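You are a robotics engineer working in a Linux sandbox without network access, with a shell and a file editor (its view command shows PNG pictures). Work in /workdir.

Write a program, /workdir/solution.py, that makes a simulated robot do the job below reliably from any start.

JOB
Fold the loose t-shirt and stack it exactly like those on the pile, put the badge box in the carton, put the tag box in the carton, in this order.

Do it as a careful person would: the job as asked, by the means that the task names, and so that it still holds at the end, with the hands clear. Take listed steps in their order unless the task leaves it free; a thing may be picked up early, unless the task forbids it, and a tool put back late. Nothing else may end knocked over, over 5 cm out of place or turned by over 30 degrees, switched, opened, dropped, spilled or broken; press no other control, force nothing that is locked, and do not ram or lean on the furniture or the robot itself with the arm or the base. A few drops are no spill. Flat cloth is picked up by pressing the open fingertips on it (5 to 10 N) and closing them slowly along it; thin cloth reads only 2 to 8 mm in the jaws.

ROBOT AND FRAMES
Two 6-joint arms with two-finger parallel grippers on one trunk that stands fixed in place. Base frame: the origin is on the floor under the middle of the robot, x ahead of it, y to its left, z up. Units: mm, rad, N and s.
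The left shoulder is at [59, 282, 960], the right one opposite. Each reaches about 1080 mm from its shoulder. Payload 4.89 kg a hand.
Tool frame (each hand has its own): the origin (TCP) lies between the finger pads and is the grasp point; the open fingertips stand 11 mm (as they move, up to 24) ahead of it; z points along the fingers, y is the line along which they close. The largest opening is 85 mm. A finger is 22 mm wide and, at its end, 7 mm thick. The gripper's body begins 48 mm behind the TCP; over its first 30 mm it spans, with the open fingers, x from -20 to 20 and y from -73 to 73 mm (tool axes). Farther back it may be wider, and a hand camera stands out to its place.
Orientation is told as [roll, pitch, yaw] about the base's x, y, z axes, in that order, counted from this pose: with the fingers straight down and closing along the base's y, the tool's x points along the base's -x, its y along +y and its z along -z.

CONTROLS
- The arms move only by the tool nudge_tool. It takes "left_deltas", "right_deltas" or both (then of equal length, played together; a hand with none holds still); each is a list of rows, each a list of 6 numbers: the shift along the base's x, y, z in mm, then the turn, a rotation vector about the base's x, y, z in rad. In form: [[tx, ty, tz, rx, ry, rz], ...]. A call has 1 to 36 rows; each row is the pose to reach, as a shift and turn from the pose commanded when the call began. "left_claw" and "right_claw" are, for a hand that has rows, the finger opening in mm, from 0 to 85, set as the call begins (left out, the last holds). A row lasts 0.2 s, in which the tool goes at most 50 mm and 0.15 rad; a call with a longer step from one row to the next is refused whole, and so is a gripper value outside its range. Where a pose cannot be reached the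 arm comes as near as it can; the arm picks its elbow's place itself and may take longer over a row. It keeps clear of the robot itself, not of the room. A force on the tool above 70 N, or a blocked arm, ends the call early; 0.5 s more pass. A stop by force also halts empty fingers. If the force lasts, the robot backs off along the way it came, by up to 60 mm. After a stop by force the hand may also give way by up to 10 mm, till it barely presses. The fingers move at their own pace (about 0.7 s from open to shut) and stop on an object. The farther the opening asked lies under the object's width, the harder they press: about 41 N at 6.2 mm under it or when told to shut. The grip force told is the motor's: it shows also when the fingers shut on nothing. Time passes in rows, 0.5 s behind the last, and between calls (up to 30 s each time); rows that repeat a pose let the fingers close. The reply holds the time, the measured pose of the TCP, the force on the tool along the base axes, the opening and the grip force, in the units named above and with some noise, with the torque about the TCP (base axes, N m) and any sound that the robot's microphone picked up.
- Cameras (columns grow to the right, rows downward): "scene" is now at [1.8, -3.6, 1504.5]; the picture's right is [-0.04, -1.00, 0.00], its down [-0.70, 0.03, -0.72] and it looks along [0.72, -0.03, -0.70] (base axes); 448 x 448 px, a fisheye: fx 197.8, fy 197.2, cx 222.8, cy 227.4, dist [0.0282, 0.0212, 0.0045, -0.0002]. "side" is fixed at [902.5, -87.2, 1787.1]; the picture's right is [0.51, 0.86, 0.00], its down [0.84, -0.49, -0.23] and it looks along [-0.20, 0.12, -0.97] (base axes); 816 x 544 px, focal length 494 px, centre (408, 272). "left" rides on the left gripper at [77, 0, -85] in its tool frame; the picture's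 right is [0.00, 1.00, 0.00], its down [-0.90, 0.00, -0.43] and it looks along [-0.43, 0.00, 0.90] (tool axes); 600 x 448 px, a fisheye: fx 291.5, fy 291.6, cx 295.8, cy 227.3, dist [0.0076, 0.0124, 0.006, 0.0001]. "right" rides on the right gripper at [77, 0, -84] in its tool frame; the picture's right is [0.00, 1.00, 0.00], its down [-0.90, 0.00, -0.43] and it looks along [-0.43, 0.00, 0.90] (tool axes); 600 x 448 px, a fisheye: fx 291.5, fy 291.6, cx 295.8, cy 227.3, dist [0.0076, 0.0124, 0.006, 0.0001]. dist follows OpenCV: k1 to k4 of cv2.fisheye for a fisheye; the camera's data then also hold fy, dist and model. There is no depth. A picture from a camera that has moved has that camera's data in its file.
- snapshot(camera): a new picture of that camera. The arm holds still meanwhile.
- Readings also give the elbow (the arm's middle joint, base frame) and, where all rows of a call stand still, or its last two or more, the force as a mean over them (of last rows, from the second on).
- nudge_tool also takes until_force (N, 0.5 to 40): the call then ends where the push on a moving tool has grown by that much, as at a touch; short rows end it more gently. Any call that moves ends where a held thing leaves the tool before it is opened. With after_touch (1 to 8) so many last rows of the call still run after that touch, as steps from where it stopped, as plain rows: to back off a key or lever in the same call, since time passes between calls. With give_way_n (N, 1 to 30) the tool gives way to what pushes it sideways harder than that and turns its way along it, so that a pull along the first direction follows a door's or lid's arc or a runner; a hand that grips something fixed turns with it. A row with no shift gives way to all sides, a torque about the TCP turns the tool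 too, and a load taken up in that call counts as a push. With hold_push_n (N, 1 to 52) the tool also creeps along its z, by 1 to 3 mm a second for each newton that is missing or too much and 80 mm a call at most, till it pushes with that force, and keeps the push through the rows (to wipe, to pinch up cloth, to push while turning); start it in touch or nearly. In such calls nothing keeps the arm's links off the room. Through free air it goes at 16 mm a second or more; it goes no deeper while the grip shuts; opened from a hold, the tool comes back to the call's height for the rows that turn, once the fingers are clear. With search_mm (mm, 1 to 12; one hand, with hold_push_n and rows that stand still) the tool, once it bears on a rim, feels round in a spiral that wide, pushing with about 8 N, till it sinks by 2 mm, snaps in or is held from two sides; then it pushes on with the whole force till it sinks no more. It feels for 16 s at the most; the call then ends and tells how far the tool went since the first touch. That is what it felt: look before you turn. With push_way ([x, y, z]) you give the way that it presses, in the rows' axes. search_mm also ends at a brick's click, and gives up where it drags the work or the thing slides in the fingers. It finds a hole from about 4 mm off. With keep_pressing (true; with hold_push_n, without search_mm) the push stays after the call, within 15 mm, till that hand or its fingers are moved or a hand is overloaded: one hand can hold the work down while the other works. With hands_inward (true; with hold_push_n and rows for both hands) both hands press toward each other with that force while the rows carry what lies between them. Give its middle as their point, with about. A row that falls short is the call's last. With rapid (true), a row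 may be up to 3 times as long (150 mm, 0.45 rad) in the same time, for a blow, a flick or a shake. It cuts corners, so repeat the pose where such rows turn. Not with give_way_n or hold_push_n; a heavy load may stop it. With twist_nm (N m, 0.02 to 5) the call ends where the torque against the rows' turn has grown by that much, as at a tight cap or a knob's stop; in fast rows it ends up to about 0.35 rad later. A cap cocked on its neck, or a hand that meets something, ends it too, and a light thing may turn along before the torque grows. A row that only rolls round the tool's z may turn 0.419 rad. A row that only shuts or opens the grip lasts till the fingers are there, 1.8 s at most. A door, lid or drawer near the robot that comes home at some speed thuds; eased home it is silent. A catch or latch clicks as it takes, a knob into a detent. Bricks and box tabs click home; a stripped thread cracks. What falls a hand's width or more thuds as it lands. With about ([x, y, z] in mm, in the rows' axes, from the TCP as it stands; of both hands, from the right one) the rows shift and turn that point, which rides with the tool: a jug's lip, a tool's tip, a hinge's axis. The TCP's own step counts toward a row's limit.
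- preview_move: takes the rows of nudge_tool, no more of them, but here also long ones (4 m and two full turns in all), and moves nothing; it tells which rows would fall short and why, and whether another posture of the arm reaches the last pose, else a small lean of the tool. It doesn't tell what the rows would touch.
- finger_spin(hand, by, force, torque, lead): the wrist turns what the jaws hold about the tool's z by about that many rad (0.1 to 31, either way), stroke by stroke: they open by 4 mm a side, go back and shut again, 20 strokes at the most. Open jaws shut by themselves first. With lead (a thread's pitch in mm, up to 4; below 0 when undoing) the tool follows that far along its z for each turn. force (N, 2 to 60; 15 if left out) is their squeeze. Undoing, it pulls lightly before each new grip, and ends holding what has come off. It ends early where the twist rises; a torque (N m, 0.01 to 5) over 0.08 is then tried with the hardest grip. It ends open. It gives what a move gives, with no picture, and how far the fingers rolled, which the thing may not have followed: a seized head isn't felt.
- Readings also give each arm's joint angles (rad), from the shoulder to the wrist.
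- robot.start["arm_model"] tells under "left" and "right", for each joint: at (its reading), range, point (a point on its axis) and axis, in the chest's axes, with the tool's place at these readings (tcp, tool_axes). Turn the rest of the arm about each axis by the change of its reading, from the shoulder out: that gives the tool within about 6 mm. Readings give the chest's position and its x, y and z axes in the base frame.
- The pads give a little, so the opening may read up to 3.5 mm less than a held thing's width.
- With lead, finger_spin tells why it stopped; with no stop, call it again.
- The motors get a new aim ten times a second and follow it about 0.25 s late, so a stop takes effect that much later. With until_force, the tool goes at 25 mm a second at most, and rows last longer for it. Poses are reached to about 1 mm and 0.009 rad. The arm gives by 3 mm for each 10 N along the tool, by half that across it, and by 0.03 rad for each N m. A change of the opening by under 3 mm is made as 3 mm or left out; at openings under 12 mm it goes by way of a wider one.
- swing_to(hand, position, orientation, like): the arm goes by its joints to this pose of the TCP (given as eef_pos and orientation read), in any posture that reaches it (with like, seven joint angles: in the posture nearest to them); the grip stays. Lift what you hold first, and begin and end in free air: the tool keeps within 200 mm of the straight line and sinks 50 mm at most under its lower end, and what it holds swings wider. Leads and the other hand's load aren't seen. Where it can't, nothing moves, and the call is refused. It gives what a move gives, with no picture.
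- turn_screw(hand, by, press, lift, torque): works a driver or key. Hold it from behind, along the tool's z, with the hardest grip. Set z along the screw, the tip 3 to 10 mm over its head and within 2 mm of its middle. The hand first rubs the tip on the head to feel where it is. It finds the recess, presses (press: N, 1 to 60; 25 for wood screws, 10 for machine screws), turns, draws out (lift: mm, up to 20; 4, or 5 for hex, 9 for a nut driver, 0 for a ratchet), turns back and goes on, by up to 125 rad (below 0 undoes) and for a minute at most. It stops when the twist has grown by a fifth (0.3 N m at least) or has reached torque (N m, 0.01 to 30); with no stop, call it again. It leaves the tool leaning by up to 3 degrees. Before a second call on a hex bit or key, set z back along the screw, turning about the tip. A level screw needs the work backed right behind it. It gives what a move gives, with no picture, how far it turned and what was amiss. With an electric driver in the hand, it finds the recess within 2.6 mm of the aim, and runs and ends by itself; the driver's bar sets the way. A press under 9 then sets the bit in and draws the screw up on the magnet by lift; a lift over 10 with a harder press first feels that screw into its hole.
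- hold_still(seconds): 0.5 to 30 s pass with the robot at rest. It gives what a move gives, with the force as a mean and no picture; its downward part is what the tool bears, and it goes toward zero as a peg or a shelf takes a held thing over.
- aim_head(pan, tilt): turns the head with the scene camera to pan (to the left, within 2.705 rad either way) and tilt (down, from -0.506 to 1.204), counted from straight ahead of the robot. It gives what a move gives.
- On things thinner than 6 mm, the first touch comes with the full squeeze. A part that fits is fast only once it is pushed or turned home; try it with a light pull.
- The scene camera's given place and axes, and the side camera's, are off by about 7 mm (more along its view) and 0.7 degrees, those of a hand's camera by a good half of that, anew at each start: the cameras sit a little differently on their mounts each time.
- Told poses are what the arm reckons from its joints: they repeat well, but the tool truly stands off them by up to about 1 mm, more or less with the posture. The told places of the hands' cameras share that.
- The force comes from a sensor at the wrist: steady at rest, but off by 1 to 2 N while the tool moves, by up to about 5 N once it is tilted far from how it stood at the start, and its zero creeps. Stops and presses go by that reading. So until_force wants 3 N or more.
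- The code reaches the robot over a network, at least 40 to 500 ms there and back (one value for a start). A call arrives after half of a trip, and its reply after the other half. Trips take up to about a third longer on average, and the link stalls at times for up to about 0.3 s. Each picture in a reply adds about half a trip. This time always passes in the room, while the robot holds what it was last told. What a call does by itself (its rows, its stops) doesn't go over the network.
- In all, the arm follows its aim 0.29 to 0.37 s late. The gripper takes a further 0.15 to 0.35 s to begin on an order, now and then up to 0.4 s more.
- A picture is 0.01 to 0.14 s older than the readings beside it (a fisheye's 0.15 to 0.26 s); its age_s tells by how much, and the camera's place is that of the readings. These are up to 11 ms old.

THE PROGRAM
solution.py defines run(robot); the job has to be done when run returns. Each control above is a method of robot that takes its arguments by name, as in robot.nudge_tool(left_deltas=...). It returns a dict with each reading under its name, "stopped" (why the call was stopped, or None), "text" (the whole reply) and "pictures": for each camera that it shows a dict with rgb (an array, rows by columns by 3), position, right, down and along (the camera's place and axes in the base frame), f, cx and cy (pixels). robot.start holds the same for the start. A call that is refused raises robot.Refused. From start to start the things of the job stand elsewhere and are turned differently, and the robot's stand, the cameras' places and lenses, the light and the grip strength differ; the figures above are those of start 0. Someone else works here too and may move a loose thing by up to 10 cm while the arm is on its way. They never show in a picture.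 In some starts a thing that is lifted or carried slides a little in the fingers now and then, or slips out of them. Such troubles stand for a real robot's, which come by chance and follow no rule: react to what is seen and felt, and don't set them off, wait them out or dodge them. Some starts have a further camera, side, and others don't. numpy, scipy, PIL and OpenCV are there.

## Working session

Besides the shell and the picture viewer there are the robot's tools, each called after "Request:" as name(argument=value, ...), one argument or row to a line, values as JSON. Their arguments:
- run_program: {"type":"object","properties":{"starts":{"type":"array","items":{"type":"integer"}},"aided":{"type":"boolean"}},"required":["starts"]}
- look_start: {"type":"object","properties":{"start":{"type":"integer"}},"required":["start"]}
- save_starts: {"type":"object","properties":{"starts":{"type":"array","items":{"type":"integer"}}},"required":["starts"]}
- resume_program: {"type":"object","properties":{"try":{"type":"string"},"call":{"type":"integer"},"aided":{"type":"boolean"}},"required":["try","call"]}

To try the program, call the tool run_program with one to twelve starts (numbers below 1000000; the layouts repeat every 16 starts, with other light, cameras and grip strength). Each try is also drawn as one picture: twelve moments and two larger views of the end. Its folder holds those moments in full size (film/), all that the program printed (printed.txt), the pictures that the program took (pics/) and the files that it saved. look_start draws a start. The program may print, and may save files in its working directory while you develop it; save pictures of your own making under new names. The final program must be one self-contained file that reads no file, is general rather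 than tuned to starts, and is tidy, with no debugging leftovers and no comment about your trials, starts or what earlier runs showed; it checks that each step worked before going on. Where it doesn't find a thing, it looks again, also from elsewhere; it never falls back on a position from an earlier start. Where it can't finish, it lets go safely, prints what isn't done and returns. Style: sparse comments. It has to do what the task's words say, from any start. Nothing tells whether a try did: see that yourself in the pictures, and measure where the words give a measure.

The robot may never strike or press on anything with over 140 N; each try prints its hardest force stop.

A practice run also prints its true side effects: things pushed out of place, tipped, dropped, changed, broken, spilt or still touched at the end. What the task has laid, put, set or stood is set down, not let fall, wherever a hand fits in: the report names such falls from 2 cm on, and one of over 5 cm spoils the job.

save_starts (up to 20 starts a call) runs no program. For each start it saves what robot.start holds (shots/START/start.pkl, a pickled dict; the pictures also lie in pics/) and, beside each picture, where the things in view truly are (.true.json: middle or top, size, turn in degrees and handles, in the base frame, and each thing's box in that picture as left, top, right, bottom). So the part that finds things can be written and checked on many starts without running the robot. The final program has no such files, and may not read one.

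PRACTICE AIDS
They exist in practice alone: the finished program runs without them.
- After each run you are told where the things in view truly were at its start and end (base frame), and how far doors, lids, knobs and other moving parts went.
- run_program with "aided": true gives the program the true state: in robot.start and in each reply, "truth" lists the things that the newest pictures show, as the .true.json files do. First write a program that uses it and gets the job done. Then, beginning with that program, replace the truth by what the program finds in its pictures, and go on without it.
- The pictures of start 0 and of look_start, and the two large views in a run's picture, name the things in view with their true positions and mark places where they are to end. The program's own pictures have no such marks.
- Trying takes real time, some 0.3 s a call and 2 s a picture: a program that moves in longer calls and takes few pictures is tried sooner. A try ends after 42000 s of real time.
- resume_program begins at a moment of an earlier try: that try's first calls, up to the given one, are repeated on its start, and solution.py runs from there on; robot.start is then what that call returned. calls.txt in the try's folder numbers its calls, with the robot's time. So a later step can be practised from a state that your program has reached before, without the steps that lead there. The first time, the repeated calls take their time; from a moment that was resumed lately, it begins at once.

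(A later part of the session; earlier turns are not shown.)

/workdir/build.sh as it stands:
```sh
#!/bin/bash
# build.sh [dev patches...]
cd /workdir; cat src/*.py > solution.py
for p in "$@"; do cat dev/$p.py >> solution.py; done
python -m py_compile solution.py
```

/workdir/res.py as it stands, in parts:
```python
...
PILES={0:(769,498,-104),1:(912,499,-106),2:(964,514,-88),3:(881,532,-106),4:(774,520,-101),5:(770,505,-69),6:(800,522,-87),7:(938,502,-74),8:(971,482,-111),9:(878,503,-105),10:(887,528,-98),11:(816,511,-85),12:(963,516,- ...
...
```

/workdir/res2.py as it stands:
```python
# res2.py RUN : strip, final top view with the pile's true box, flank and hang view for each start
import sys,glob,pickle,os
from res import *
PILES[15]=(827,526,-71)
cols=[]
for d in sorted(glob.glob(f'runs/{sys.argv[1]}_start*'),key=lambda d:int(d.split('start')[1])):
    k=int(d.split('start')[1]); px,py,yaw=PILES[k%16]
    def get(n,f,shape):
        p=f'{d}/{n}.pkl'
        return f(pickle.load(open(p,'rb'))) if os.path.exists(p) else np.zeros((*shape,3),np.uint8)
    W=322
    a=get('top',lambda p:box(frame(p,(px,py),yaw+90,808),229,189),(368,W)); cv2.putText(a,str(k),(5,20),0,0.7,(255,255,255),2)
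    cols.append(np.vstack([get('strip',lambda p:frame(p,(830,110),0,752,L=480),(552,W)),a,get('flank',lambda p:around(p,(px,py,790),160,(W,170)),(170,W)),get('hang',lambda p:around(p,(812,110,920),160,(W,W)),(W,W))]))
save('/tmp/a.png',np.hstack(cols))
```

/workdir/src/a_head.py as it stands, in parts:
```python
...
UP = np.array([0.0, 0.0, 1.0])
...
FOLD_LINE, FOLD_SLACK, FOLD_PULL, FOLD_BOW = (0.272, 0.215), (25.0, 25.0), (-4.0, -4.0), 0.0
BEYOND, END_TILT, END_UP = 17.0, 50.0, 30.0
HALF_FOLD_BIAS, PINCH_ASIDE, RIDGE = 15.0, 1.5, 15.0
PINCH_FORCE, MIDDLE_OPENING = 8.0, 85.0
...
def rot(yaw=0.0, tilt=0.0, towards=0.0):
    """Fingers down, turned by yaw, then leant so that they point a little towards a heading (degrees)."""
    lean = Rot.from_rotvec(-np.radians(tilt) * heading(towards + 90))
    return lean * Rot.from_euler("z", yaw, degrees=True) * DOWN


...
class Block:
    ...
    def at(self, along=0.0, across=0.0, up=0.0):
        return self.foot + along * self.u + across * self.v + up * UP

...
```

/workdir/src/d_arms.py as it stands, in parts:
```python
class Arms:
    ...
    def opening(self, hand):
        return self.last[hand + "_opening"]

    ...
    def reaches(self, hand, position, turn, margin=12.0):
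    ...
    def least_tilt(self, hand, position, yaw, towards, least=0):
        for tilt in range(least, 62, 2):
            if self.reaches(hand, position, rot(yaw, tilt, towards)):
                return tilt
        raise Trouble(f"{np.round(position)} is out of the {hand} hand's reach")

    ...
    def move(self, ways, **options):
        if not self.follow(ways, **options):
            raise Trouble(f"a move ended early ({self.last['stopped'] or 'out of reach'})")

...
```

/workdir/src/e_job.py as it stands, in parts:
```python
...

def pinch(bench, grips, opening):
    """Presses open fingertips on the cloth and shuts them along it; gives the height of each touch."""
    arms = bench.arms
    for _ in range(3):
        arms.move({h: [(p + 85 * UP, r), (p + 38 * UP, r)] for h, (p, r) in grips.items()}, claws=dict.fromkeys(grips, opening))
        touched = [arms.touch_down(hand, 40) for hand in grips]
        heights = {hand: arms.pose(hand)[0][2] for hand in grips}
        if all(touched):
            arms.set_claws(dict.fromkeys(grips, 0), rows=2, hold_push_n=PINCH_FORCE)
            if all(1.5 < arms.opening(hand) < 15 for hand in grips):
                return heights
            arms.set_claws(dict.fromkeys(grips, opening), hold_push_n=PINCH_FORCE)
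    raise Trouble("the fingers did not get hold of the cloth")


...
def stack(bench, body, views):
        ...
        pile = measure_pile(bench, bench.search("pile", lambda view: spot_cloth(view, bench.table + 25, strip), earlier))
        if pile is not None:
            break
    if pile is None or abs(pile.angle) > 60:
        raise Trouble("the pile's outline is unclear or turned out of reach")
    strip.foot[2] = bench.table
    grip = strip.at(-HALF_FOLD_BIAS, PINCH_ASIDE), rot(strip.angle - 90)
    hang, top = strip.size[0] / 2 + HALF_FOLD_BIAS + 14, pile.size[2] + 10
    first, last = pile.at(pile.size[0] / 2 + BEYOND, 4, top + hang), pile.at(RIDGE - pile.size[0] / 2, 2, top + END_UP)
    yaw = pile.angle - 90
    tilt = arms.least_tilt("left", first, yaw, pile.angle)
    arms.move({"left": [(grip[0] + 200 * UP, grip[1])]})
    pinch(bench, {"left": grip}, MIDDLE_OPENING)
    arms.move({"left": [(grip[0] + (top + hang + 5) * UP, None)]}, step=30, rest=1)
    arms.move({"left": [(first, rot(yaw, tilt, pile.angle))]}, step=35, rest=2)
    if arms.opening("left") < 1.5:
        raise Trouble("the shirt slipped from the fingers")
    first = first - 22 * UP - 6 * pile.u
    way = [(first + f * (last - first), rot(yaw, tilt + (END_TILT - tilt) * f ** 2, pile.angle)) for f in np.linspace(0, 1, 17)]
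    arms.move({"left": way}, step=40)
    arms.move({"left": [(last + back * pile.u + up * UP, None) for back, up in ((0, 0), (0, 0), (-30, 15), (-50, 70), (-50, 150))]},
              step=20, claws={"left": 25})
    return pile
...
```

Request:
run_program(
  starts=[0,4,5,6,11,15],
  aided=true,
)

```text
start 0: the program ran to its end; ended at 88 s after 44 calls; force stops 0; side effects: none; picture: runs/011_start0/film.png
truly, at the start (base frame, mm): yellow t-shirt middle [841.0, 99.0, 747.0], its own corners (two of the hem, then the upper outer ends) [[610.0, 265.0, 747.0], [610.0, -68.0, 747.0], [956.0, -154.0, 748.0], [956.0, 351.0, 748.0]], the middle of its top edge [1044.0, 99.0, 747.0], 100% lying open; badge box middle [781.0, -135.0, 758.0], turned -101.0 degrees; order carton top [955.0, -259.0, 749.0], turned -74.0 degrees; tag box middle [714.0, 332.0, 758.0], turned -65.0 degrees; folded yellow t-shirt middle [769.0, 498.0, 776.0], turned -104.0 degrees; folded yellow t-shirt middle [767.0, 500.0, 755.0], turned -107.0 degrees
truly, at the end (base frame, mm): yellow t-shirt middle [763.0, 502.0, 804.0], its own corners (two of the hem, then the upper outer ends) [[810.0, 514.0, 792.0], [808.0, 477.0, 791.0], [822.0, 534.0, 795.0], [819.0, 437.0, 808.0]], the middle of its top edge [864.0, 467.0, 788.0], 27% lying open; badge box middle [781.0, -135.0, 758.0], turned -101.0 degrees; order carton top [955.0, -259.0, 749.0], turned -74.0 degrees; tag box middle [714.0, 332.0, 758.0], turned -65.0 degrees; folded yellow t-shirt middle [769.0, 498.0, 776.0], turned -104.0 degrees; folded yellow t-shirt middle [767.0, 500.0, 755.0], turned -107.0 degrees

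start 4: the program ran to its end; ended at 93 s after 44 calls; force stops 0; side effects: none; picture: runs/011_start4/film.png
truly, at the start (base frame, mm): yellow t-shirt middle [841.0, 99.0, 747.0], its own corners (two of the hem, then the upper outer ends) [[610.0, 265.0, 747.0], [610.0, -68.0, 747.0], [956.0, -154.0, 748.0], [956.0, 351.0, 748.0]], the middle of its top edge [1044.0, 99.0, 747.0], 100% lying open; badge box middle [725.0, -143.0, 758.0], turned -99.0 degrees; order carton top [892.0, -336.0, 749.0], turned -60.0 degrees; tag box middle [824.0, 316.0, 758.0], turned -97.0 degrees; folded yellow t-shirt middle [774.0, 520.0, 776.0], turned -101.0 degrees; folded yellow t-shirt middle [772.0, 519.0, 755.0], turned -103.0 degrees
truly, at the end (base frame, mm): yellow t-shirt middle [774.0, 527.0, 806.0], its own corners (two of the hem, then the upper outer ends) [[850.0, 610.0, 815.0], [845.0, 510.0, 790.0], [830.0, 557.0, 788.0], [825.0, 464.0, 808.0]], the middle of its top edge [880.0, 504.0, 788.0], 26% lying open; badge box middle [725.0, -143.0, 758.0], turned -99.0 degrees; order carton top [892.0, -336.0, 749.0], turned -60.0 degrees; tag box middle [824.0, 316.0, 758.0], turned -97.0 degrees; folded yellow t-shirt middle [774.0, 520.0, 776.0], turned -101.0 degrees; folded yellow t-shirt middle [772.0, 519.0, 755.0], turned -103.0 degrees; carton middle [892.0, -336.0, 767.0], turned -60.0 degrees

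start 5: the program ran to its end; ended at 94 s after 42 calls; force stops 0; side effects: none; picture: runs/011_start5/film.png
truly, at the start (base frame, mm): yellow t-shirt middle [841.0, 99.0, 747.0], its own corners (two of the hem, then the upper outer ends) [[610.0, 265.0, 747.0], [610.0, -68.0, 747.0], [956.0, -154.0, 748.0], [956.0, 351.0, 748.0]], the middle of its top edge [1044.0, 99.0, 747.0], 100% lying open; badge box middle [807.0, -151.0, 758.0], turned -84.0 degrees; order carton top [954.0, -313.0, 749.0], turned -110.0 degrees; tag box middle [722.0, 304.0, 758.0], turned -60.0 degrees; folded yellow t-shirt middle [770.0, 505.0, 776.0], turned -69.0 degrees; folded yellow t-shirt middle [768.0, 510.0, 755.0], turned -72.0 degrees
truly, at the end (base frame, mm): yellow t-shirt middle [760.0, 502.0, 806.0], its own corners (two of the hem, then the upper outer ends) [[795.0, 538.0, 800.0], [803.0, 500.0, 799.0], [795.0, 550.0, 796.0], [837.0, 470.0, 806.0]], the middle of its top edge [875.0, 538.0, 788.0], 27% lying open; badge box middle [807.0, -151.0, 758.0], turned -84.0 degrees; order carton top [954.0, -313.0, 749.0], turned -110.0 degrees; tag box middle [722.0, 304.0, 758.0], turned -60.0 degrees; folded yellow t-shirt middle [770.0, 505.0, 776.0], turned -69.0 degrees; folded yellow t-shirt middle [768.0, 510.0, 755.0], turned -72.0 degrees; carton middle [954.0, -313.0, 767.0], turned -110.0 degrees

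start 6: the program ran to its end; ended at 101 s after 42 calls; force stops 0; side effects: none; picture: runs/011_start6/film.png
truly, at the start (base frame, mm): yellow t-shirt middle [841.0, 99.0, 747.0], its own corners (two of the hem, then the upper outer ends) [[610.0, 265.0, 747.0], [610.0, -68.0, 747.0], [956.0, -154.0, 748.0], [956.0, 351.0, 748.0]], the middle of its top edge [1044.0, 99.0, 747.0], 100% lying open; badge box middle [801.0, -201.0, 758.0], turned -69.0 degrees; order carton top [965.0, -288.0, 749.0], turned -54.0 degrees; tag box middle [846.0, 347.0, 758.0], turned -110.0 degrees; folded yellow t-shirt middle [800.0, 522.0, 776.0], turned -87.0 degrees; folded yellow t-shirt middle [800.0, 527.0, 755.0], turned -89.0 degrees
truly, at the end (base frame, mm): yellow t-shirt middle [799.0, 519.0, 804.0], its own corners (two of the hem, then the upper outer ends) [[865.0, 547.0, 790.0], [853.0, 519.0, 797.0], [855.0, 548.0, 799.0], [846.0, 459.0, 812.0]], the middle of its top edge [917.0, 522.0, 786.0], 26% lying open; badge box middle [801.0, -201.0, 758.0], turned -69.0 degrees; order carton top [965.0, -288.0, 749.0], turned -54.0 degrees; tag box middle [846.0, 347.0, 758.0], turned -110.0 degrees; folded yellow t-shirt middle [800.0, 522.0, 776.0], turned -87.0 degrees; folded yellow t-shirt middle [800.0, 527.0, 755.0], turned -89.0 degrees

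start 11: the program ran to its end; ended at 87 s after 42 calls; force stops 0; side effects: none; picture: runs/011_start11/film.png
truly, at the start (base frame, mm): yellow t-shirt middle [841.0, 99.0, 747.0], its own corners (two of the hem, then the upper outer ends) [[610.0, 265.0, 747.0], [610.0, -68.0, 747.0], [956.0, -154.0, 748.0], [956.0, 351.0, 748.0]], the middle of its top edge [1044.0, 99.0, 747.0], 100% lying open; badge box middle [761.0, -112.0, 758.0], turned -86.0 degrees; order carton top [946.0, -258.0, 749.0], turned -93.0 degrees; tag box middle [710.0, 345.0, 758.0], turned -109.0 degrees; folded yellow t-shirt middle [816.0, 511.0, 776.0], turned -85.0 degrees; folded yellow t-shirt middle [816.0, 517.0, 755.0], turned -88.0 degrees; carton middle [946.0, -258.0, 767.0], turned -93.0 degrees
truly, at the end (base frame, mm): yellow t-shirt middle [820.0, 519.0, 804.0], its own corners (two of the hem, then the upper outer ends) [[878.0, 536.0, 794.0], [880.0, 524.0, 798.0], [876.0, 540.0, 798.0], [882.0, 462.0, 808.0]], the middle of its top edge [932.0, 539.0, 782.0], 25% lying open; badge box middle [761.0, -112.0, 758.0], turned -86.0 degrees; order carton top [946.0, -258.0, 749.0], turned -93.0 degrees; tag box middle [710.0, 345.0, 758.0], turned -109.0 degrees; folded yellow t-shirt middle [816.0, 511.0, 776.0], turned -85.0 degrees; folded yellow t-shirt middle [816.0, 517.0, 755.0], turned -88.0 degrees

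start 15: the program ran to its end; ended at 96 s after 42 calls; force stops 0; side effects: none; picture: runs/011_start15/film.png
truly, at the start (base frame, mm): yellow t-shirt middle [841.0, 99.0, 747.0], its own corners (two of the hem, then the upper outer ends) [[610.0, 265.0, 747.0], [610.0, -68.0, 747.0], [956.0, -154.0, 748.0], [956.0, 351.0, 748.0]], the middle of its top edge [1044.0, 99.0, 747.0], 100% lying open; badge box middle [850.0, -162.0, 758.0], turned -92.0 degrees; order carton top [871.0, -343.0, 749.0], turned -75.0 degrees; tag box middle [682.0, 312.0, 758.0], turned -71.0 degrees; carton middle [871.0, -343.0, 767.0], turned -75.0 degrees
truly, at the end (base frame, mm): yellow t-shirt middle [827.0, 528.0, 804.0], its own corners (two of the hem, then the upper outer ends) [[884.0, 560.0, 797.0], [887.0, 540.0, 797.0], [871.0, 568.0, 802.0], [905.0, 488.0, 812.0]], the middle of its top edge [941.0, 551.0, 787.0], 27% lying open; badge box middle [850.0, -162.0, 758.0], turned -92.0 degrees; order carton top [871.0, -343.0, 749.0], turned -75.0 degrees; tag box middle [682.0, 312.0, 758.0], turned -71.0 degrees; folded yellow t-shirt middle [827.0, 526.0, 776.0], turned -71.0 degrees; folded yellow t-shirt middle [825.0, 532.0, 755.0], turned -74.0 degrees; carton middle [871.0, -343.0, 767.0], turned -75.0 degrees
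```

```bash
cd /workdir && cat > res3.py <<'EOF'
# numbers from the truth notes
import sys,glob,re,ast,numpy as np
from res import PILES
PILES[15]=(827,526,-71)
for d in sorted(glob.glob(f'runs/{sys.argv[1]}_start*'),key=lambda d:int(d.split('start')[1])):
    k=int(d.split('start')[1]); px,py,yaw=PILES[k%16]; a=np.radians(yaw+90); R=np.array([[np.cos(a),np.sin(a)],[-np.sin(a),np.cos(a)]])
    L=[l for l in open(d+'/log.txt') if 'yellow t-shirt' in l]
    out=[]
    for l in L:
        t=ast.literal_eval(l[l.index('['):])[0]
        if l.startswith('STRIP'): out.append(f"strip top {t['top_z']:.0f}")
        else:
            f=lambda p:np.rint((np.array(p)[...,:2]-[px,py])@R.T).astype(int).tolist()
            c=sorted(f(t['corners']),key=lambda p:(p[0]<0,p[1]<0))
            out.append(f"top {t['top_z']:.0f} c{f(t['centre'])} z{t['centre'][2]:.0f} corners{c} neck{f(t['neck'])} hem{f(t['own_corners'][:2])} sl{f(t['own_corners'][2:])} open {t['lies_open']}".replace(', ',','))
    print(k,*out)
EOF
python res3.py 010; python res3.py 011; python res2.py 011
```

```text
32 top 828 c[-8,-2] z804 corners[[96,93],[89,-110],[-104,74],[-108,-74]] neck[103,-3] hem[[51,12],[50,-17]] sl[[60,38],[51,-52]] open 0.27
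35 top 834 c[-7,-4] z805 corners[[113,64],[85,-96],[-90,83],[-106,-71]] neck[103,-23] hem[[58,-8],[64,1]] sl[[47,51],[38,-75]] open 0.24
36 top 830 c[-8,5] z803 corners[[99,96],[104,-92],[-113,73],[-117,-71]] neck[108,1] hem[[52,25],[54,-11]] sl[[62,56],[52,-55]] open 0.27
41 top 822 c[-7,-1] z802 corners[[106,85],[105,-83],[-105,86],[-105,-71]] neck[110,-7] hem[[54,0],[59,-12]] sl[[56,34],[53,-64]] open 0.27
42
47 top 832 c[-8,2] z804 corners[[105,84],[94,-105],[-98,75],[-97,-85]] neck[105,-3] hem[[67,26],[65,10]] sl[[58,35],[47,-56]] open 0.27
0 strip top 768 top 830 c[-7,2] z804 corners[[108,90],[101,-95],[-107,81],[-102,-73]] neck[100,-7] hem[[36,25],[43,-11]] sl[[43,48],[63,-47]] open 0.27
4 strip top 769 top 838 c[-1,7] z806 corners[[93,101],[107,-93],[-85,84],[-93,-75]] neck[107,5] hem[[57,103],[72,4]] sl[[48,47],[61,-45]] open 0.26
5 strip top 770 top 831 c[-10,1] z806 corners[[104,91],[106,-85],[-101,72],[-115,-73]] neck[110,-7] hem[[35,22],[29,-16]] sl[[39,33],[50,-57]] open 0.27
6 strip top 770 top 830 c[-1,-3] z804 corners[[119,73],[112,-84],[-98,75],[-95,-85]] neck[117,-6] hem[[66,22],[53,-6]] sl[[56,23],[43,-65]] open 0.26
11 strip top 768 top 827 c[5,8] z804 corners[[105,103],[125,-69],[-99,78],[-89,-76]] neck[118,18] hem[[64,20],[65,7]] sl[[62,24],[61,-55]] open 0.25
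15 strip top 770 top 825 c[1,2] z804 corners[[117,81],[111,-88],[-95,80],[-103,-76]] neck[116,-13] hem[[65,14],[61,-6]] sl[[55,25],[61,-61]] open 0.27
```

View /tmp/a.png

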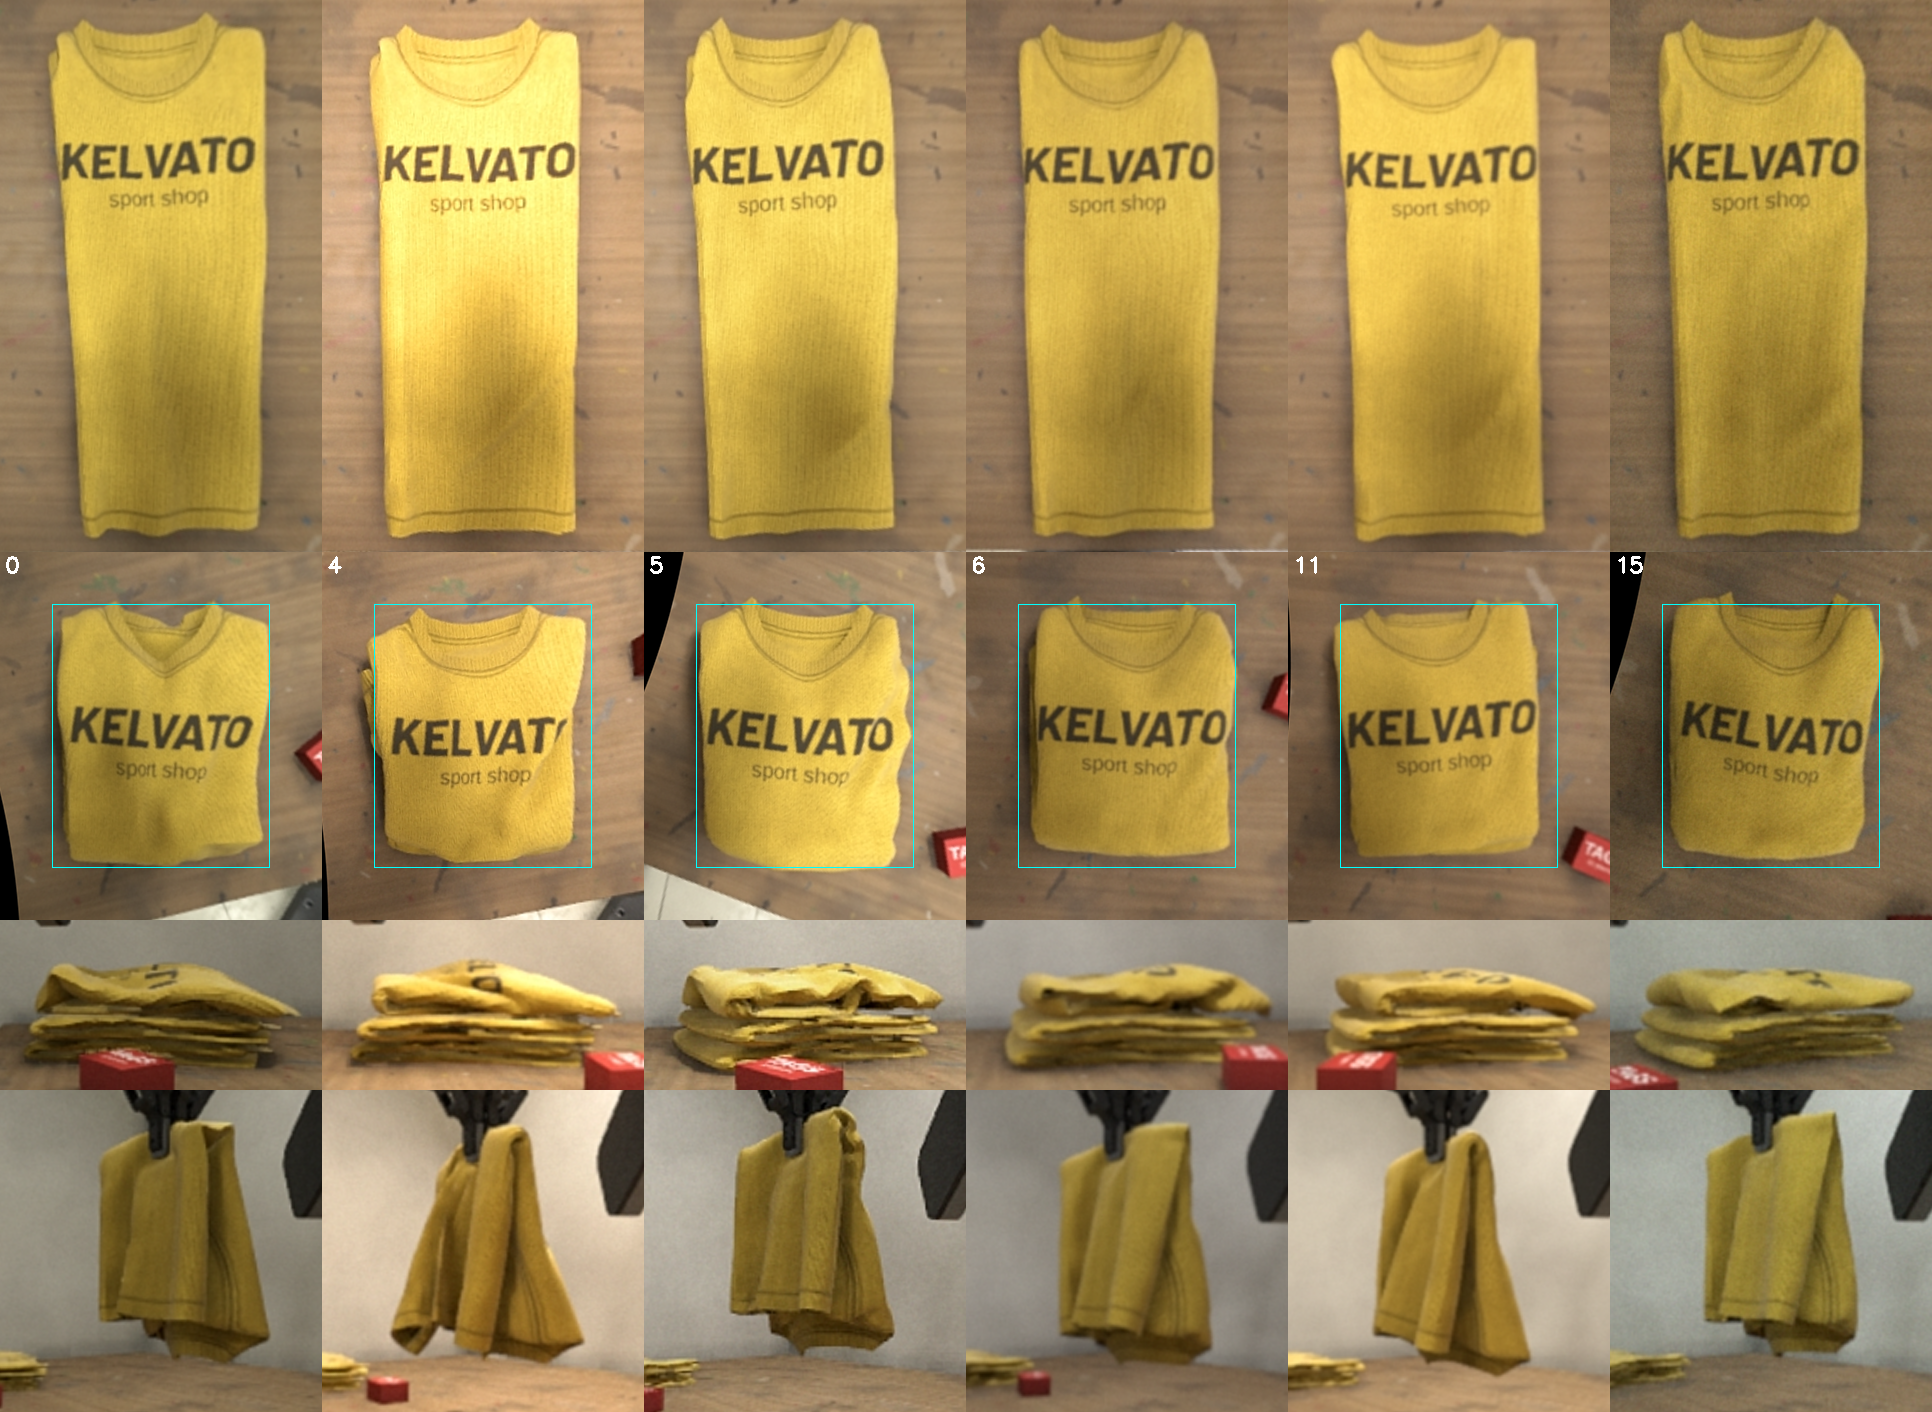

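```bash
cd /workdir && for k in 0 4 5 6 11 15; do echo == $k; grep -E "STRIP" runs/011_start$k/log.txt | sed 's/.*centre/centre/' | cut -c1-400; grep -A12 STRIP runs/011_start$k/log.txt | grep -E "square_up" | head -1;  grep -A16 STRIP runs/011_start$k/log.txt | grep -E "find_folded"| head -1; grep -A19 STRIP runs/011_start$k/log.txt | grep -E " o[0-9]\.[0-9]" | head -3 | cut -c1-110; done
```

```text
== 0
centre': [846.0, 112.0, 752.0], 'corners': [[617.0, 29.0, 751.0], [1037.0, 27.0, 752.0], [1032.0, 202.0, 757.0], [611.0, 177.0, 759.0]], 'top_z': 768.0, 'own_corners': [[618.0, 109.0, 752.0], [626.0, 111.0, 746.0], [965.0, 170.0, 746.0], [971.0, 51.0, 756.0]], 'lies_open': 0.49, 'neck': [1041.0, 125.0, 747.0]}]
   > square_up B([829.9, 105.8, 750.3],1.1,[446.0, 168.0, 0.0])
   > find_folded B([767.4, 495.8, 744.3],-13.1,[220.0, 182.0, 39.0])
[  59.3   927] play       l:[817.0, 106.5, 772.1] F[-2.5, -0.4, 26.0] o6.4 g30.3  
[  62.2  1039] play       l:[813.9, 107.3, 1036.4] F[-0.1, -0.8, -1.7] o6.1 g28.7  
[  65.7  1158] play       l:[891.5, 471.4, 1045.2] F[0.4, -0.6, -0.7] o6.1 g29.1  
== 4
centre': [843.0, 116.0, 752.0], 'corners': [[616.0, 33.0, 758.0], [1038.0, 32.0, 755.0], [1033.0, 200.0, 757.0], [612.0, 192.0, 758.0]], 'top_z': 769.0, 'own_corners': [[612.0, 130.0, 747.0], [618.0, 108.0, 747.0], [952.0, 169.0, 746.0], [962.0, 54.0, 751.0]], 'lies_open': 0.5, 'neck': [1040.0, 122.0, 747.0]}]
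   > square_up B([827.4, 113.4, 751.0],0.1,[441.0, 170.0, 0.0])
   > find_folded B([770.2, 519.5, 745.0],-9.2,[220.0, 181.0, 36.0])
[  63.1  1063] play       l:[814.7, 114.3, 771.8] F[-0.2, -0.8, 16.4] o4.0 g31.0  
[  66.1  1146] play       l:[810.8, 115.1, 1036.7] F[-0.2, 0.3, -1.3] o4.0 g31.0  
[  70.0  1259] play       l:[896.3, 503.5, 1039.5] F[-0.1, -0.2, -0.9] o4.0 g30.5  
== 5
centre': [844.0, 121.0, 753.0], 'corners': [[617.0, 35.0, 757.0], [1040.0, 51.0, 759.0], [1025.0, 210.0, 746.0], [610.0, 192.0, 750.0]], 'top_z': 770.0, 'own_corners': [[613.0, 121.0, 748.0], [623.0, 111.0, 747.0], [952.0, 166.0, 746.0], [962.0, 63.0, 751.0]], 'lies_open': 0.49, 'neck': [1040.0, 130.0, 747.0]}]
   > square_up B([828.1, 116.8, 750.9],0.6,[444.0, 169.0, 0.0])
   > find_folded B([767.4, 504.4, 744.9],21.7,[220.0, 177.0, 36.0])
[  61.1   822] play       l:[814.2, 118.3, 773.2] F[0.9, -0.5, 5.4] o8.0 g19.2  
[  64.2   916] play       l:[812.2, 118.3, 1043.4] F[0.7, 0.0, -1.7] o8.0 g19.4  
[  68.6  1036] play       l:[884.2, 555.6, 1042.5] F[0.1, -0.5, -1.5] o7.5 g18.5  
== 6
centre': [842.0, 119.0, 753.0], 'corners': [[615.0, 37.0, 755.0], [1036.0, 44.0, 753.0], [1029.0, 203.0, 752.0], [610.0, 192.0, 752.0]], 'top_z': 770.0, 'own_corners': [[612.0, 140.0, 755.0], [619.0, 114.0, 747.0], [954.0, 155.0, 746.0], [956.0, 60.0, 750.0]], 'lies_open': 0.48, 'neck': [1038.0, 123.0, 747.0]}]
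   > square_up B([825.2, 115.1, 751.8],-0.3,[440.0, 164.0, 0.0])
   > find_folded B([797.9, 519.0, 745.8],4.4,[220.0, 182.0, 32.0])
[  66.3   917] play       l:[811.7, 117.4, 773.2] F[2.0, -1.3, 8.8] o7.2 g26.2  
[  69.4  1021] play       l:[809.8, 116.6, 1038.0] F[0.7, -0.6, -0.2] o6.8 g25.4  
[  74.0  1148] play       l:[923.4, 532.9, 1036.7] F[0.2, -1.5, -0.2] o6.8 g25.0  
== 11
centre': [841.0, 117.0, 752.0], 'corners': [[615.0, 32.0, 747.0], [1037.0, 36.0, 754.0], [1026.0, 211.0, 752.0], [611.0, 193.0, 756.0]], 'top_z': 768.0, 'own_corners': [[610.0, 128.0, 747.0], [616.0, 103.0, 747.0], [955.0, 187.0, 746.0], [962.0, 50.0, 755.0]], 'lies_open': 0.49, 'neck': [1038.0, 126.0, 747.0]}]
   > square_up B([824.3, 114.2, 750.3],1.1,[440.0, 164.0, 0.0])
   > find_folded B([811.5, 509.8, 744.3],6.2,[220.0, 181.0, 34.0])
[  57.8   881] play       l:[811.0, 115.2, 771.9] F[-1.3, 0.1, 10.1] o7.0 g12.2  
[  60.7   966] play       l:[808.2, 115.2, 1036.8] F[0.2, -0.1, -0.8] o5.9 g9.9  
[  65.1  1077] play       l:[937.4, 528.0, 1037.5] F[0.2, -0.5, -0.5] o5.2 g19.6  
== 15
centre': [843.0, 117.0, 753.0], 'corners': [[615.0, 34.0, 754.0], [1040.0, 52.0, 753.0], [1030.0, 200.0, 763.0], [611.0, 190.0, 753.0]], 'top_z': 770.0, 'own_corners': [[612.0, 120.0, 749.0], [623.0, 115.0, 747.0], [947.0, 159.0, 746.0], [962.0, 54.0, 754.0]], 'lies_open': 0.48, 'neck': [1038.0, 123.0, 747.0]}]
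   > square_up B([828.2, 112.4, 750.5],0.4,[444.0, 165.0, 0.0])
   > find_folded B([825.3, 525.8, 744.5],19.3,[220.0, 182.0, 38.0])
[  63.5   936] play       l:[814.2, 114.0, 773.6] F[0.3, 0.5, 8.1] o7.2 g28.7  
[  66.5  1049] play       l:[812.3, 113.8, 1044.4] F[0.1, -0.1, -1.0] o6.8 g26.4  
[  71.3  1199] play       l:[984.7, 586.8, 1043.1] F[-1.0, -0.6, -0.7] o6.8 g26.4  
```

```bash
cd /workdir && for d in runs/007_start* runs/008_start*; do echo == $d $(head -1 $d/log.txt); grep -E "close" $d/log.txt | tail -1 | cut -c1-90; grep "yellow" $d/log.txt | sed 's/.*top_z/top_z/' | cut -c1-150; done; python res3.py 008; python res3.py 007
```

```text
== runs/007_start0 0 {'sh': 90, 'hem': 71, 'open2': 40, 'shake': 0, 'push': True, 'beyond': 10, 'end_tilt': 50}
[  34.8   753] close      l:[823.2, 110.0, 772.7] F[-0.6, -0.1, 8.1] o4.8 r:[560.3, -169.6
top_z': 823.0, 'own_corners': [[854.0, 503.0, 793.0], [846.0, 470.0, 795.0], [817.0, 531.0, 797.0], [805.0, 437.0, 814.0]], 'lies_open': 0.26, 'neck':
== runs/007_start11 11 {'sh': 90, 'hem': 71, 'open2': 40, 'shake': 8, 'push': True, 'beyond': 10, 'end_tilt': 50}
[  35.8   784] close      l:[823.3, 109.6, 772.0] F[-0.2, 0.7, 7.7] o6.3 r:[560.9, -170.4,
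top_z': 835.0, 'own_corners': [[905.0, 603.0, 787.0], [898.0, 501.0, 792.0], [879.0, 517.0, 801.0], [916.0, 481.0, 796.0]], 'lies_open': 0.25, 'neck':
== runs/007_start13 13 {'sh': 90, 'hem': 71, 'open2': 40, 'shake': 0, 'push': False, 'beyond': 60, 'end_tilt': 50}
[  38.8   791] close      l:[822.7, 109.3, 772.5] F[-0.3, 0.1, 6.0] o5.9 r:[560.0, -169.3,
top_z': 825.0, 'own_corners': [[948.0, 500.0, 794.0], [940.0, 478.0, 796.0], [910.0, 533.0, 805.0], [899.0, 427.0, 808.0]], 'lies_open': 0.26, 'neck':
== runs/007_start4 4 {'sh': 90, 'hem': 71, 'open2': 26, 'shake': 0, 'push': True, 'beyond': 10, 'end_tilt': 50}
[  39.5   906] close      l:[822.8, 109.5, 773.3] F[0.6, 0.2, 7.4] o2.9 r:[560.2, -169.8, 
top_z': 838.0, 'own_corners': [[884.0, 545.0, 790.0], [781.0, 423.0, 787.0], [891.0, 509.0, 746.0], [909.0, 569.0, 751.0]], 'lies_open': 0.24, 'neck':
== runs/007_start5 5 {'sh': 83, 'hem': 78, 'open2': 40, 'shake': 0, 'push': True, 'beyond': 10, 'end_tilt': 25}
[  41.1   893] close      l:[823.3, 109.8, 773.0] F[0.3, 0.7, 8.0] o6.8 r:[560.3, -169.7, 
top_z': 824.0, 'own_corners': [[845.0, 544.0, 794.0], [834.0, 521.0, 799.0], [790.0, 541.0, 796.0], [819.0, 453.0, 808.0]], 'lies_open': 0.25, 'neck':
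== runs/007_start6 6 {'sh': 90, 'hem': 71, 'open2': 70, 'shake': 0, 'push': True, 'beyond': 10, 'end_tilt': 50}
[  40.2   943] close      l:[822.4, 109.5, 773.1] F[1.8, -1.4, 8.1] o6.0 r:[560.6, -169.3,
top_z': 825.0, 'own_corners': [[864.0, 532.0, 798.0], [865.0, 507.0, 795.0], [822.0, 551.0, 795.0], [829.0, 459.0, 818.0]], 'lies_open': 0.25, 'neck':
== runs/008_start1 1 {'sh': 90, 'hem': 71, 'open2': 85, 'shake': 0, 'push': False, 'beyond': 15, 'end_tilt': 50}
[  52.7  1389] close      l:[813.0, 110.1, 772.6] F[-3.1, -0.8, 25.7] o6.8 r:[559.6, -170.
top_z': 827.0, 'own_corners': [[954.0, 493.0, 790.0], [962.0, 487.0, 797.0], [962.0, 504.0, 796.0], [930.0, 428.0, 812.0]], 'lies_open': 0.26, 'neck':
== runs/008_start12 12 {'sh': 95, 'hem': 92, 'open2': 85, 'shake': 0, 'push': False, 'beyond': 15, 'end_tilt': 50}
[  56.3  1490] close      l:[815.1, 110.0, 771.9] F[-0.8, -1.3, 25.6] o5.7 r:[559.2, -169.
top_z': 832.0, 'own_corners': [[1068.0, 498.0, 789.0], [1030.0, 511.0, 804.0], [1026.0, 535.0, 812.0], [1096.0, 599.0, 746.0]], 'lies_open': 0.29, 'ne
== runs/008_start14 14 {'sh': 90, 'hem': 78, 'open2': 55, 'shake': 0, 'push': False, 'beyond': 15, 'end_tilt': 50}
[  49.8  1366] close      l:[813.3, 109.5, 770.4] F[-0.6, 0.3, 9.7] o3.9 r:[558.9, -170.5,
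top_z': 826.0, 'own_corners': [[1027.0, 502.0, 798.0], [1043.0, 484.0, 801.0], [1031.0, 507.0, 809.0], [1034.0, 423.0, 806.0]], 'lies_open': 0.26, 'ne
== runs/008_start2 2 {'sh': 92, 'hem': 84, 'open2': 85, 'shake': 0, 'push': False, 'beyond': 15, 'end_tilt': 50}
[  51.3  1441] close      l:[814.3, 109.4, 772.0] F[-3.6, 0.7, 25.4] o5.3 r:[559.0, -170.5
top_z': 839.0, 'own_corners': [[1065.0, 552.0, 788.0], [1027.0, 504.0, 792.0], [1017.0, 534.0, 807.0], [1055.0, 617.0, 748.0]], 'lies_open': 0.29, 'ne
== runs/008_start7 7 {'sh': 92, 'hem': 84, 'open2': 70, 'shake': 0, 'push': False, 'beyond': 15, 'end_tilt': 50}
[  53.3  1500] close      l:[813.0, 109.4, 771.4] F[-1.7, 0.4, 16.9] o4.0 r:[559.6, -170.3
top_z': 827.0, 'own_corners': [[1033.0, 493.0, 801.0], [1012.0, 521.0, 810.0], [990.0, 551.0, 813.0], [1040.0, 592.0, 766.0]], 'lies_open': 0.28, 'nec
== runs/008_start8 8 {'sh': 90, 'hem': 78, 'open2': 70, 'shake': 0, 'push': False, 'beyond': 15, 'end_tilt': 50}
[  49.3  1338] close      l:[813.8, 109.1, 772.5] F[-1.2, 1.4, 16.7] o6.4 r:[559.6, -169.2
top_z': 825.0, 'own_corners': [[1042.0, 458.0, 799.0], [1035.0, 450.0, 797.0], [1041.0, 504.0, 804.0], [988.0, 403.0, 807.0]], 'lies_open': 0.27, 'nec
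1 top 827 c[-11,-1] z803 corners[[102,87],[107,-87],[-104,80],[-106,-78]] neck[104,1] hem[[42,6],[51,2]] sl[[47,19],[37,-63]] open 0.26
2 top 839 c[4,11] z799 corners[[102,134],[101,-56],[-98,42],[-104,-77]] neck[97,-60] hem[[102,34],[63,-12]] sl[[54,18],[95,100]] open 0.29
7 top 827 c[9,-6] z801 corners[[106,113],[90,-122],[-108,23],[-99,-74]] neck[106,-34] hem[[89,-35],[76,-2]] sl[[63,33],[123,58]] open 0.28
8 top 825 c[-4,-4] z801 corners[[112,75],[98,-106],[-95,79],[-107,-69]] neck[112,-10] hem[[75,3],[71,-7]] sl[[57,46],[44,-68]] open 0.27
12 top 832 c[4,16] z799 corners[[100,141],[92,-105],[-85,58],[-98,-70]] neck[110,-12] hem[[106,13],[66,15]] sl[[55,37],[103,118]] open 0.29
14 top 826 c[3,-2] z804 corners[[111,82],[99,-99],[-93,78],[-91,-79]] neck[112,-11] hem[[67,22],[79,1]] sl[[72,26],[57,-57]] open 0.26
0 top 823 c[-3,-2] z802 corners[[108,73],[104,-93],[-105,72],[-98,-81]] neck[103,-4] hem[[81,25],[81,-9]] sl[[39,44],[50,-50]] open 0.26
4 top 838 c[36,0] z804 corners[[129,55],[58,103],[104,-115],[-93,-16]] neck[121,-12] hem[[103,46],[25,-94]] sl[[117,12],[123,74]] open 0.24
5 top 824 c[-9,-3] z802 corners[[98,77],[103,-83],[-100,76],[-110,-79]] neck[101,-9] hem[[84,10],[65,-8]] sl[[32,26],[27,-66]] open 0.25
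6 top 825 c[-15,-3] z803 corners[[95,83],[92,-90],[-101,84],[-118,-75]] neck[93,-4] hem[[64,7],[64,-18]] sl[[23,28],[26,-64]] open 0.25
11 top 835 c[8,-8] z805 corners[[106,88],[101,-100],[-88,40],[-100,-84]] neck[108,-27] hem[[97,84],[81,-17]] sl[[63,0],[97,-39]] open 0.25
13 top 825 c[0,-2] z801 corners[[109,77],[92,-109],[-90,82],[-103,-79]] neck[105,-11] hem[[96,18],[90,-5]] sl[[56,48],[52,-59]] open 0.26
```

```bash
cd /workdir && python - <<'EOF'
s=open('src/e_job.py').read()
s=s.replace('''def pinch(bench, grips, opening):
    """Presses open fingertips on the cloth and shuts them along it; gives the height of each touch."""
    arms = bench.arms
    for _ in range(3):
        arms.move({h: [(p + 85 * UP, r), (p + 38 * UP, r)] for h, (p, r) in grips.items()}, claws=dict.fromkeys(grips, opening))
''','''def pinch(bench, grips, opening, thickness=1.5, aside=np.zeros(3)):
    """Presses open fingertips on the cloth and shuts them along it; gives the height of each touch."""
    arms = bench.arms
    for k, least in enumerate((thickness, thickness, 1.5, 1.5)):
        arms.move({h: [(p + min(k, 1) * aside + up * UP, r) for up in (85, 38)] for h, (p, r) in grips.items()}, claws=dict.fromkeys(grips, opening))
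''').replace("if all(1.5 < arms.opening(hand) < 15 for hand in grips):","if all(least < arms.opening(hand) < 15 for hand in grips):")
s=s.replace('pinch(bench, {"left": grip}, MIDDLE_OPENING)','pinch(bench, {"left": grip}, MIDDLE_OPENING, 5.0, 8 * strip.v)')
s=s.replace('pile.at(pile.size[0] / 2 + BEYOND, 4, top + hang), pile.at(RIDGE - pile.size[0] / 2, 2, top + END_UP)','pile.at(pile.size[0] / 2 + BEYOND, PINCH_ASIDE + 2, top + hang), pile.at(RIDGE - pile.size[0] / 2, PINCH_ASIDE, top + END_UP)')
open('src/e_job.py','w').write(s)
EOF
cat > dev/v012.py <<'EOF'


BASE = dict(FOLD_LINE=(.255, .225), FOLD_SLACK=(17, 23), FOLD_PULL=(6, 2), FOLD_BOW=0, MIDDLE_OPENING=65, PINCH_FORCE=9, BEYOND=45, PINCH_ASIDE=6, RIDGE=9)
VAR = {
    1: dict(),
    2: dict(FOLD_BOW=-12),
    3: dict(FOLD_BOW=-12, PINCH_ASIDE=12),
    8: dict(FOLD_BOW=-6, MIDDLE_OPENING=50, RIDGE=6),
    12: dict(FOLD_LINE=(.245, .215), FOLD_SLACK=(24, 30), FOLD_BOW=-6),
    14: dict(FOLD_BOW=-6, END_TILT=30, PINCH_ASIDE=2),
}
EOF
./build.sh log var v012 shirt_only; for k in 2 8 12 14; do python dev/dry2.py $k; grep stack /tmp/log.txt | cut -c1-80|tail -3; done; ./build.sh log watch var v012 shirt_only
```

```text
stopped the shirt does not lie on the pile
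[  63.3     7] stack      l:[1117.9, 526.5, 1036.0] F[0.0, 0.0, 0.0] o4 g0.1  
[  67.4     7] stack      l:[851.1, 514.8, 816.0] F[0.0, 0.0, 0.0] o4 g0.1  
[  70.3     7] stack      l:[801.1, 512.9, 966.0] F[0.0, 0.0, 0.0] o25.0 g0.1  
stopped [1119.  440. 1036.] is out of the left hand's reach
[  32.5     5] stack      l:[802.5, 111.7, 999.0] F[0.0, 0.0, 0.0] o85.0 g0.1 r:
stopped the shirt does not lie on the pile
[  62.9     6] stack      l:[1113.8, 484.3, 1041.0] F[0.0, 0.0, 0.0] o4 g0.1  
[  67.0     6] stack      l:[856.8, 556.6, 820.0] F[0.0, 0.0, 0.0] o4 g0.1  
[  69.9     6] stack      l:[808.8, 570.5, 970.0] F[0.0, 0.0, 0.0] o25.0 g0.1  
stopped the pile's outline is unclear or turned out of reach
[  32.3     5] stack      l:[800.4, 111.3, 999.0] F[0.0, 0.0, 0.0] o85.0 g0.0 r:
```

```bash
cd /workdir && python - <<'EOF'
s=open('src/e_job.py').read()
old=s[s.index('    first, last = pile.at(pile.size[0] / 2 + BEYOND'):s.index('    arms.move({"left": [(grip[0] + 200 * UP')]
new='''    yaw = pile.angle - 90
    starts = [pile.at(pile.size[0] / 2 + beyond, PINCH_ASIDE + 2, top + hang) for beyond in np.linspace(BEYOND, 12, 8)]
    first = next((p for p in starts if arms.reaches("left", p, rot(yaw, 44, pile.angle))), starts[-1])
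    last = pile.at(RIDGE - pile.size[0] / 2, PINCH_ASIDE, top + END_UP)
    tilt = arms.least_tilt("left", first, yaw, pile.angle)
'''
s=s.replace(old,new)
open('src/e_job.py','w').write(s)
EOF
./build.sh log var v012 shirt_only; for k in 2 8 12; do python dev/dry2.py $k; grep stack /tmp/log.txt | cut -c1-80|tail -3; done; ./build.sh log watch var v012 shirt_only
```

```text
stopped the shirt does not lie on the pile
[  63.3     6] stack      l:[1089.6, 525.5, 1036.0] F[0.0, 0.0, 0.0] o4 g0.1  
[  67.4     6] stack      l:[851.1, 514.8, 816.0] F[0.0, 0.0, 0.0] o4 g0.1  
[  70.3     6] stack      l:[801.1, 512.9, 966.0] F[0.0, 0.0, 0.0] o25.0 g0.1  
stopped the shirt does not lie on the pile
[  62.7     7] stack      l:[1088.1, 451.2, 1036.5] F[0.0, 0.0, 0.0] o4 g0.1  
[  66.8     7] stack      l:[863.9, 530.9, 817.0] F[0.0, 0.0, 0.0] o4 g0.1  
[  69.7     7] stack      l:[816.9, 548.1, 967.0] F[0.0, 0.0, 0.0] o25.0 g0.1  
stopped the shirt does not lie on the pile
[  62.9     6] stack      l:[1082.1, 493.5, 1041.0] F[0.0, 0.0, 0.0] o4 g0.1  
[  67.0     6] stack      l:[856.8, 556.6, 820.0] F[0.0, 0.0, 0.0] o4 g0.1  
[  69.9     6] stack      l:[808.8, 570.5, 970.0] F[0.0, 0.0, 0.0] o25.0 g0.1  
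```

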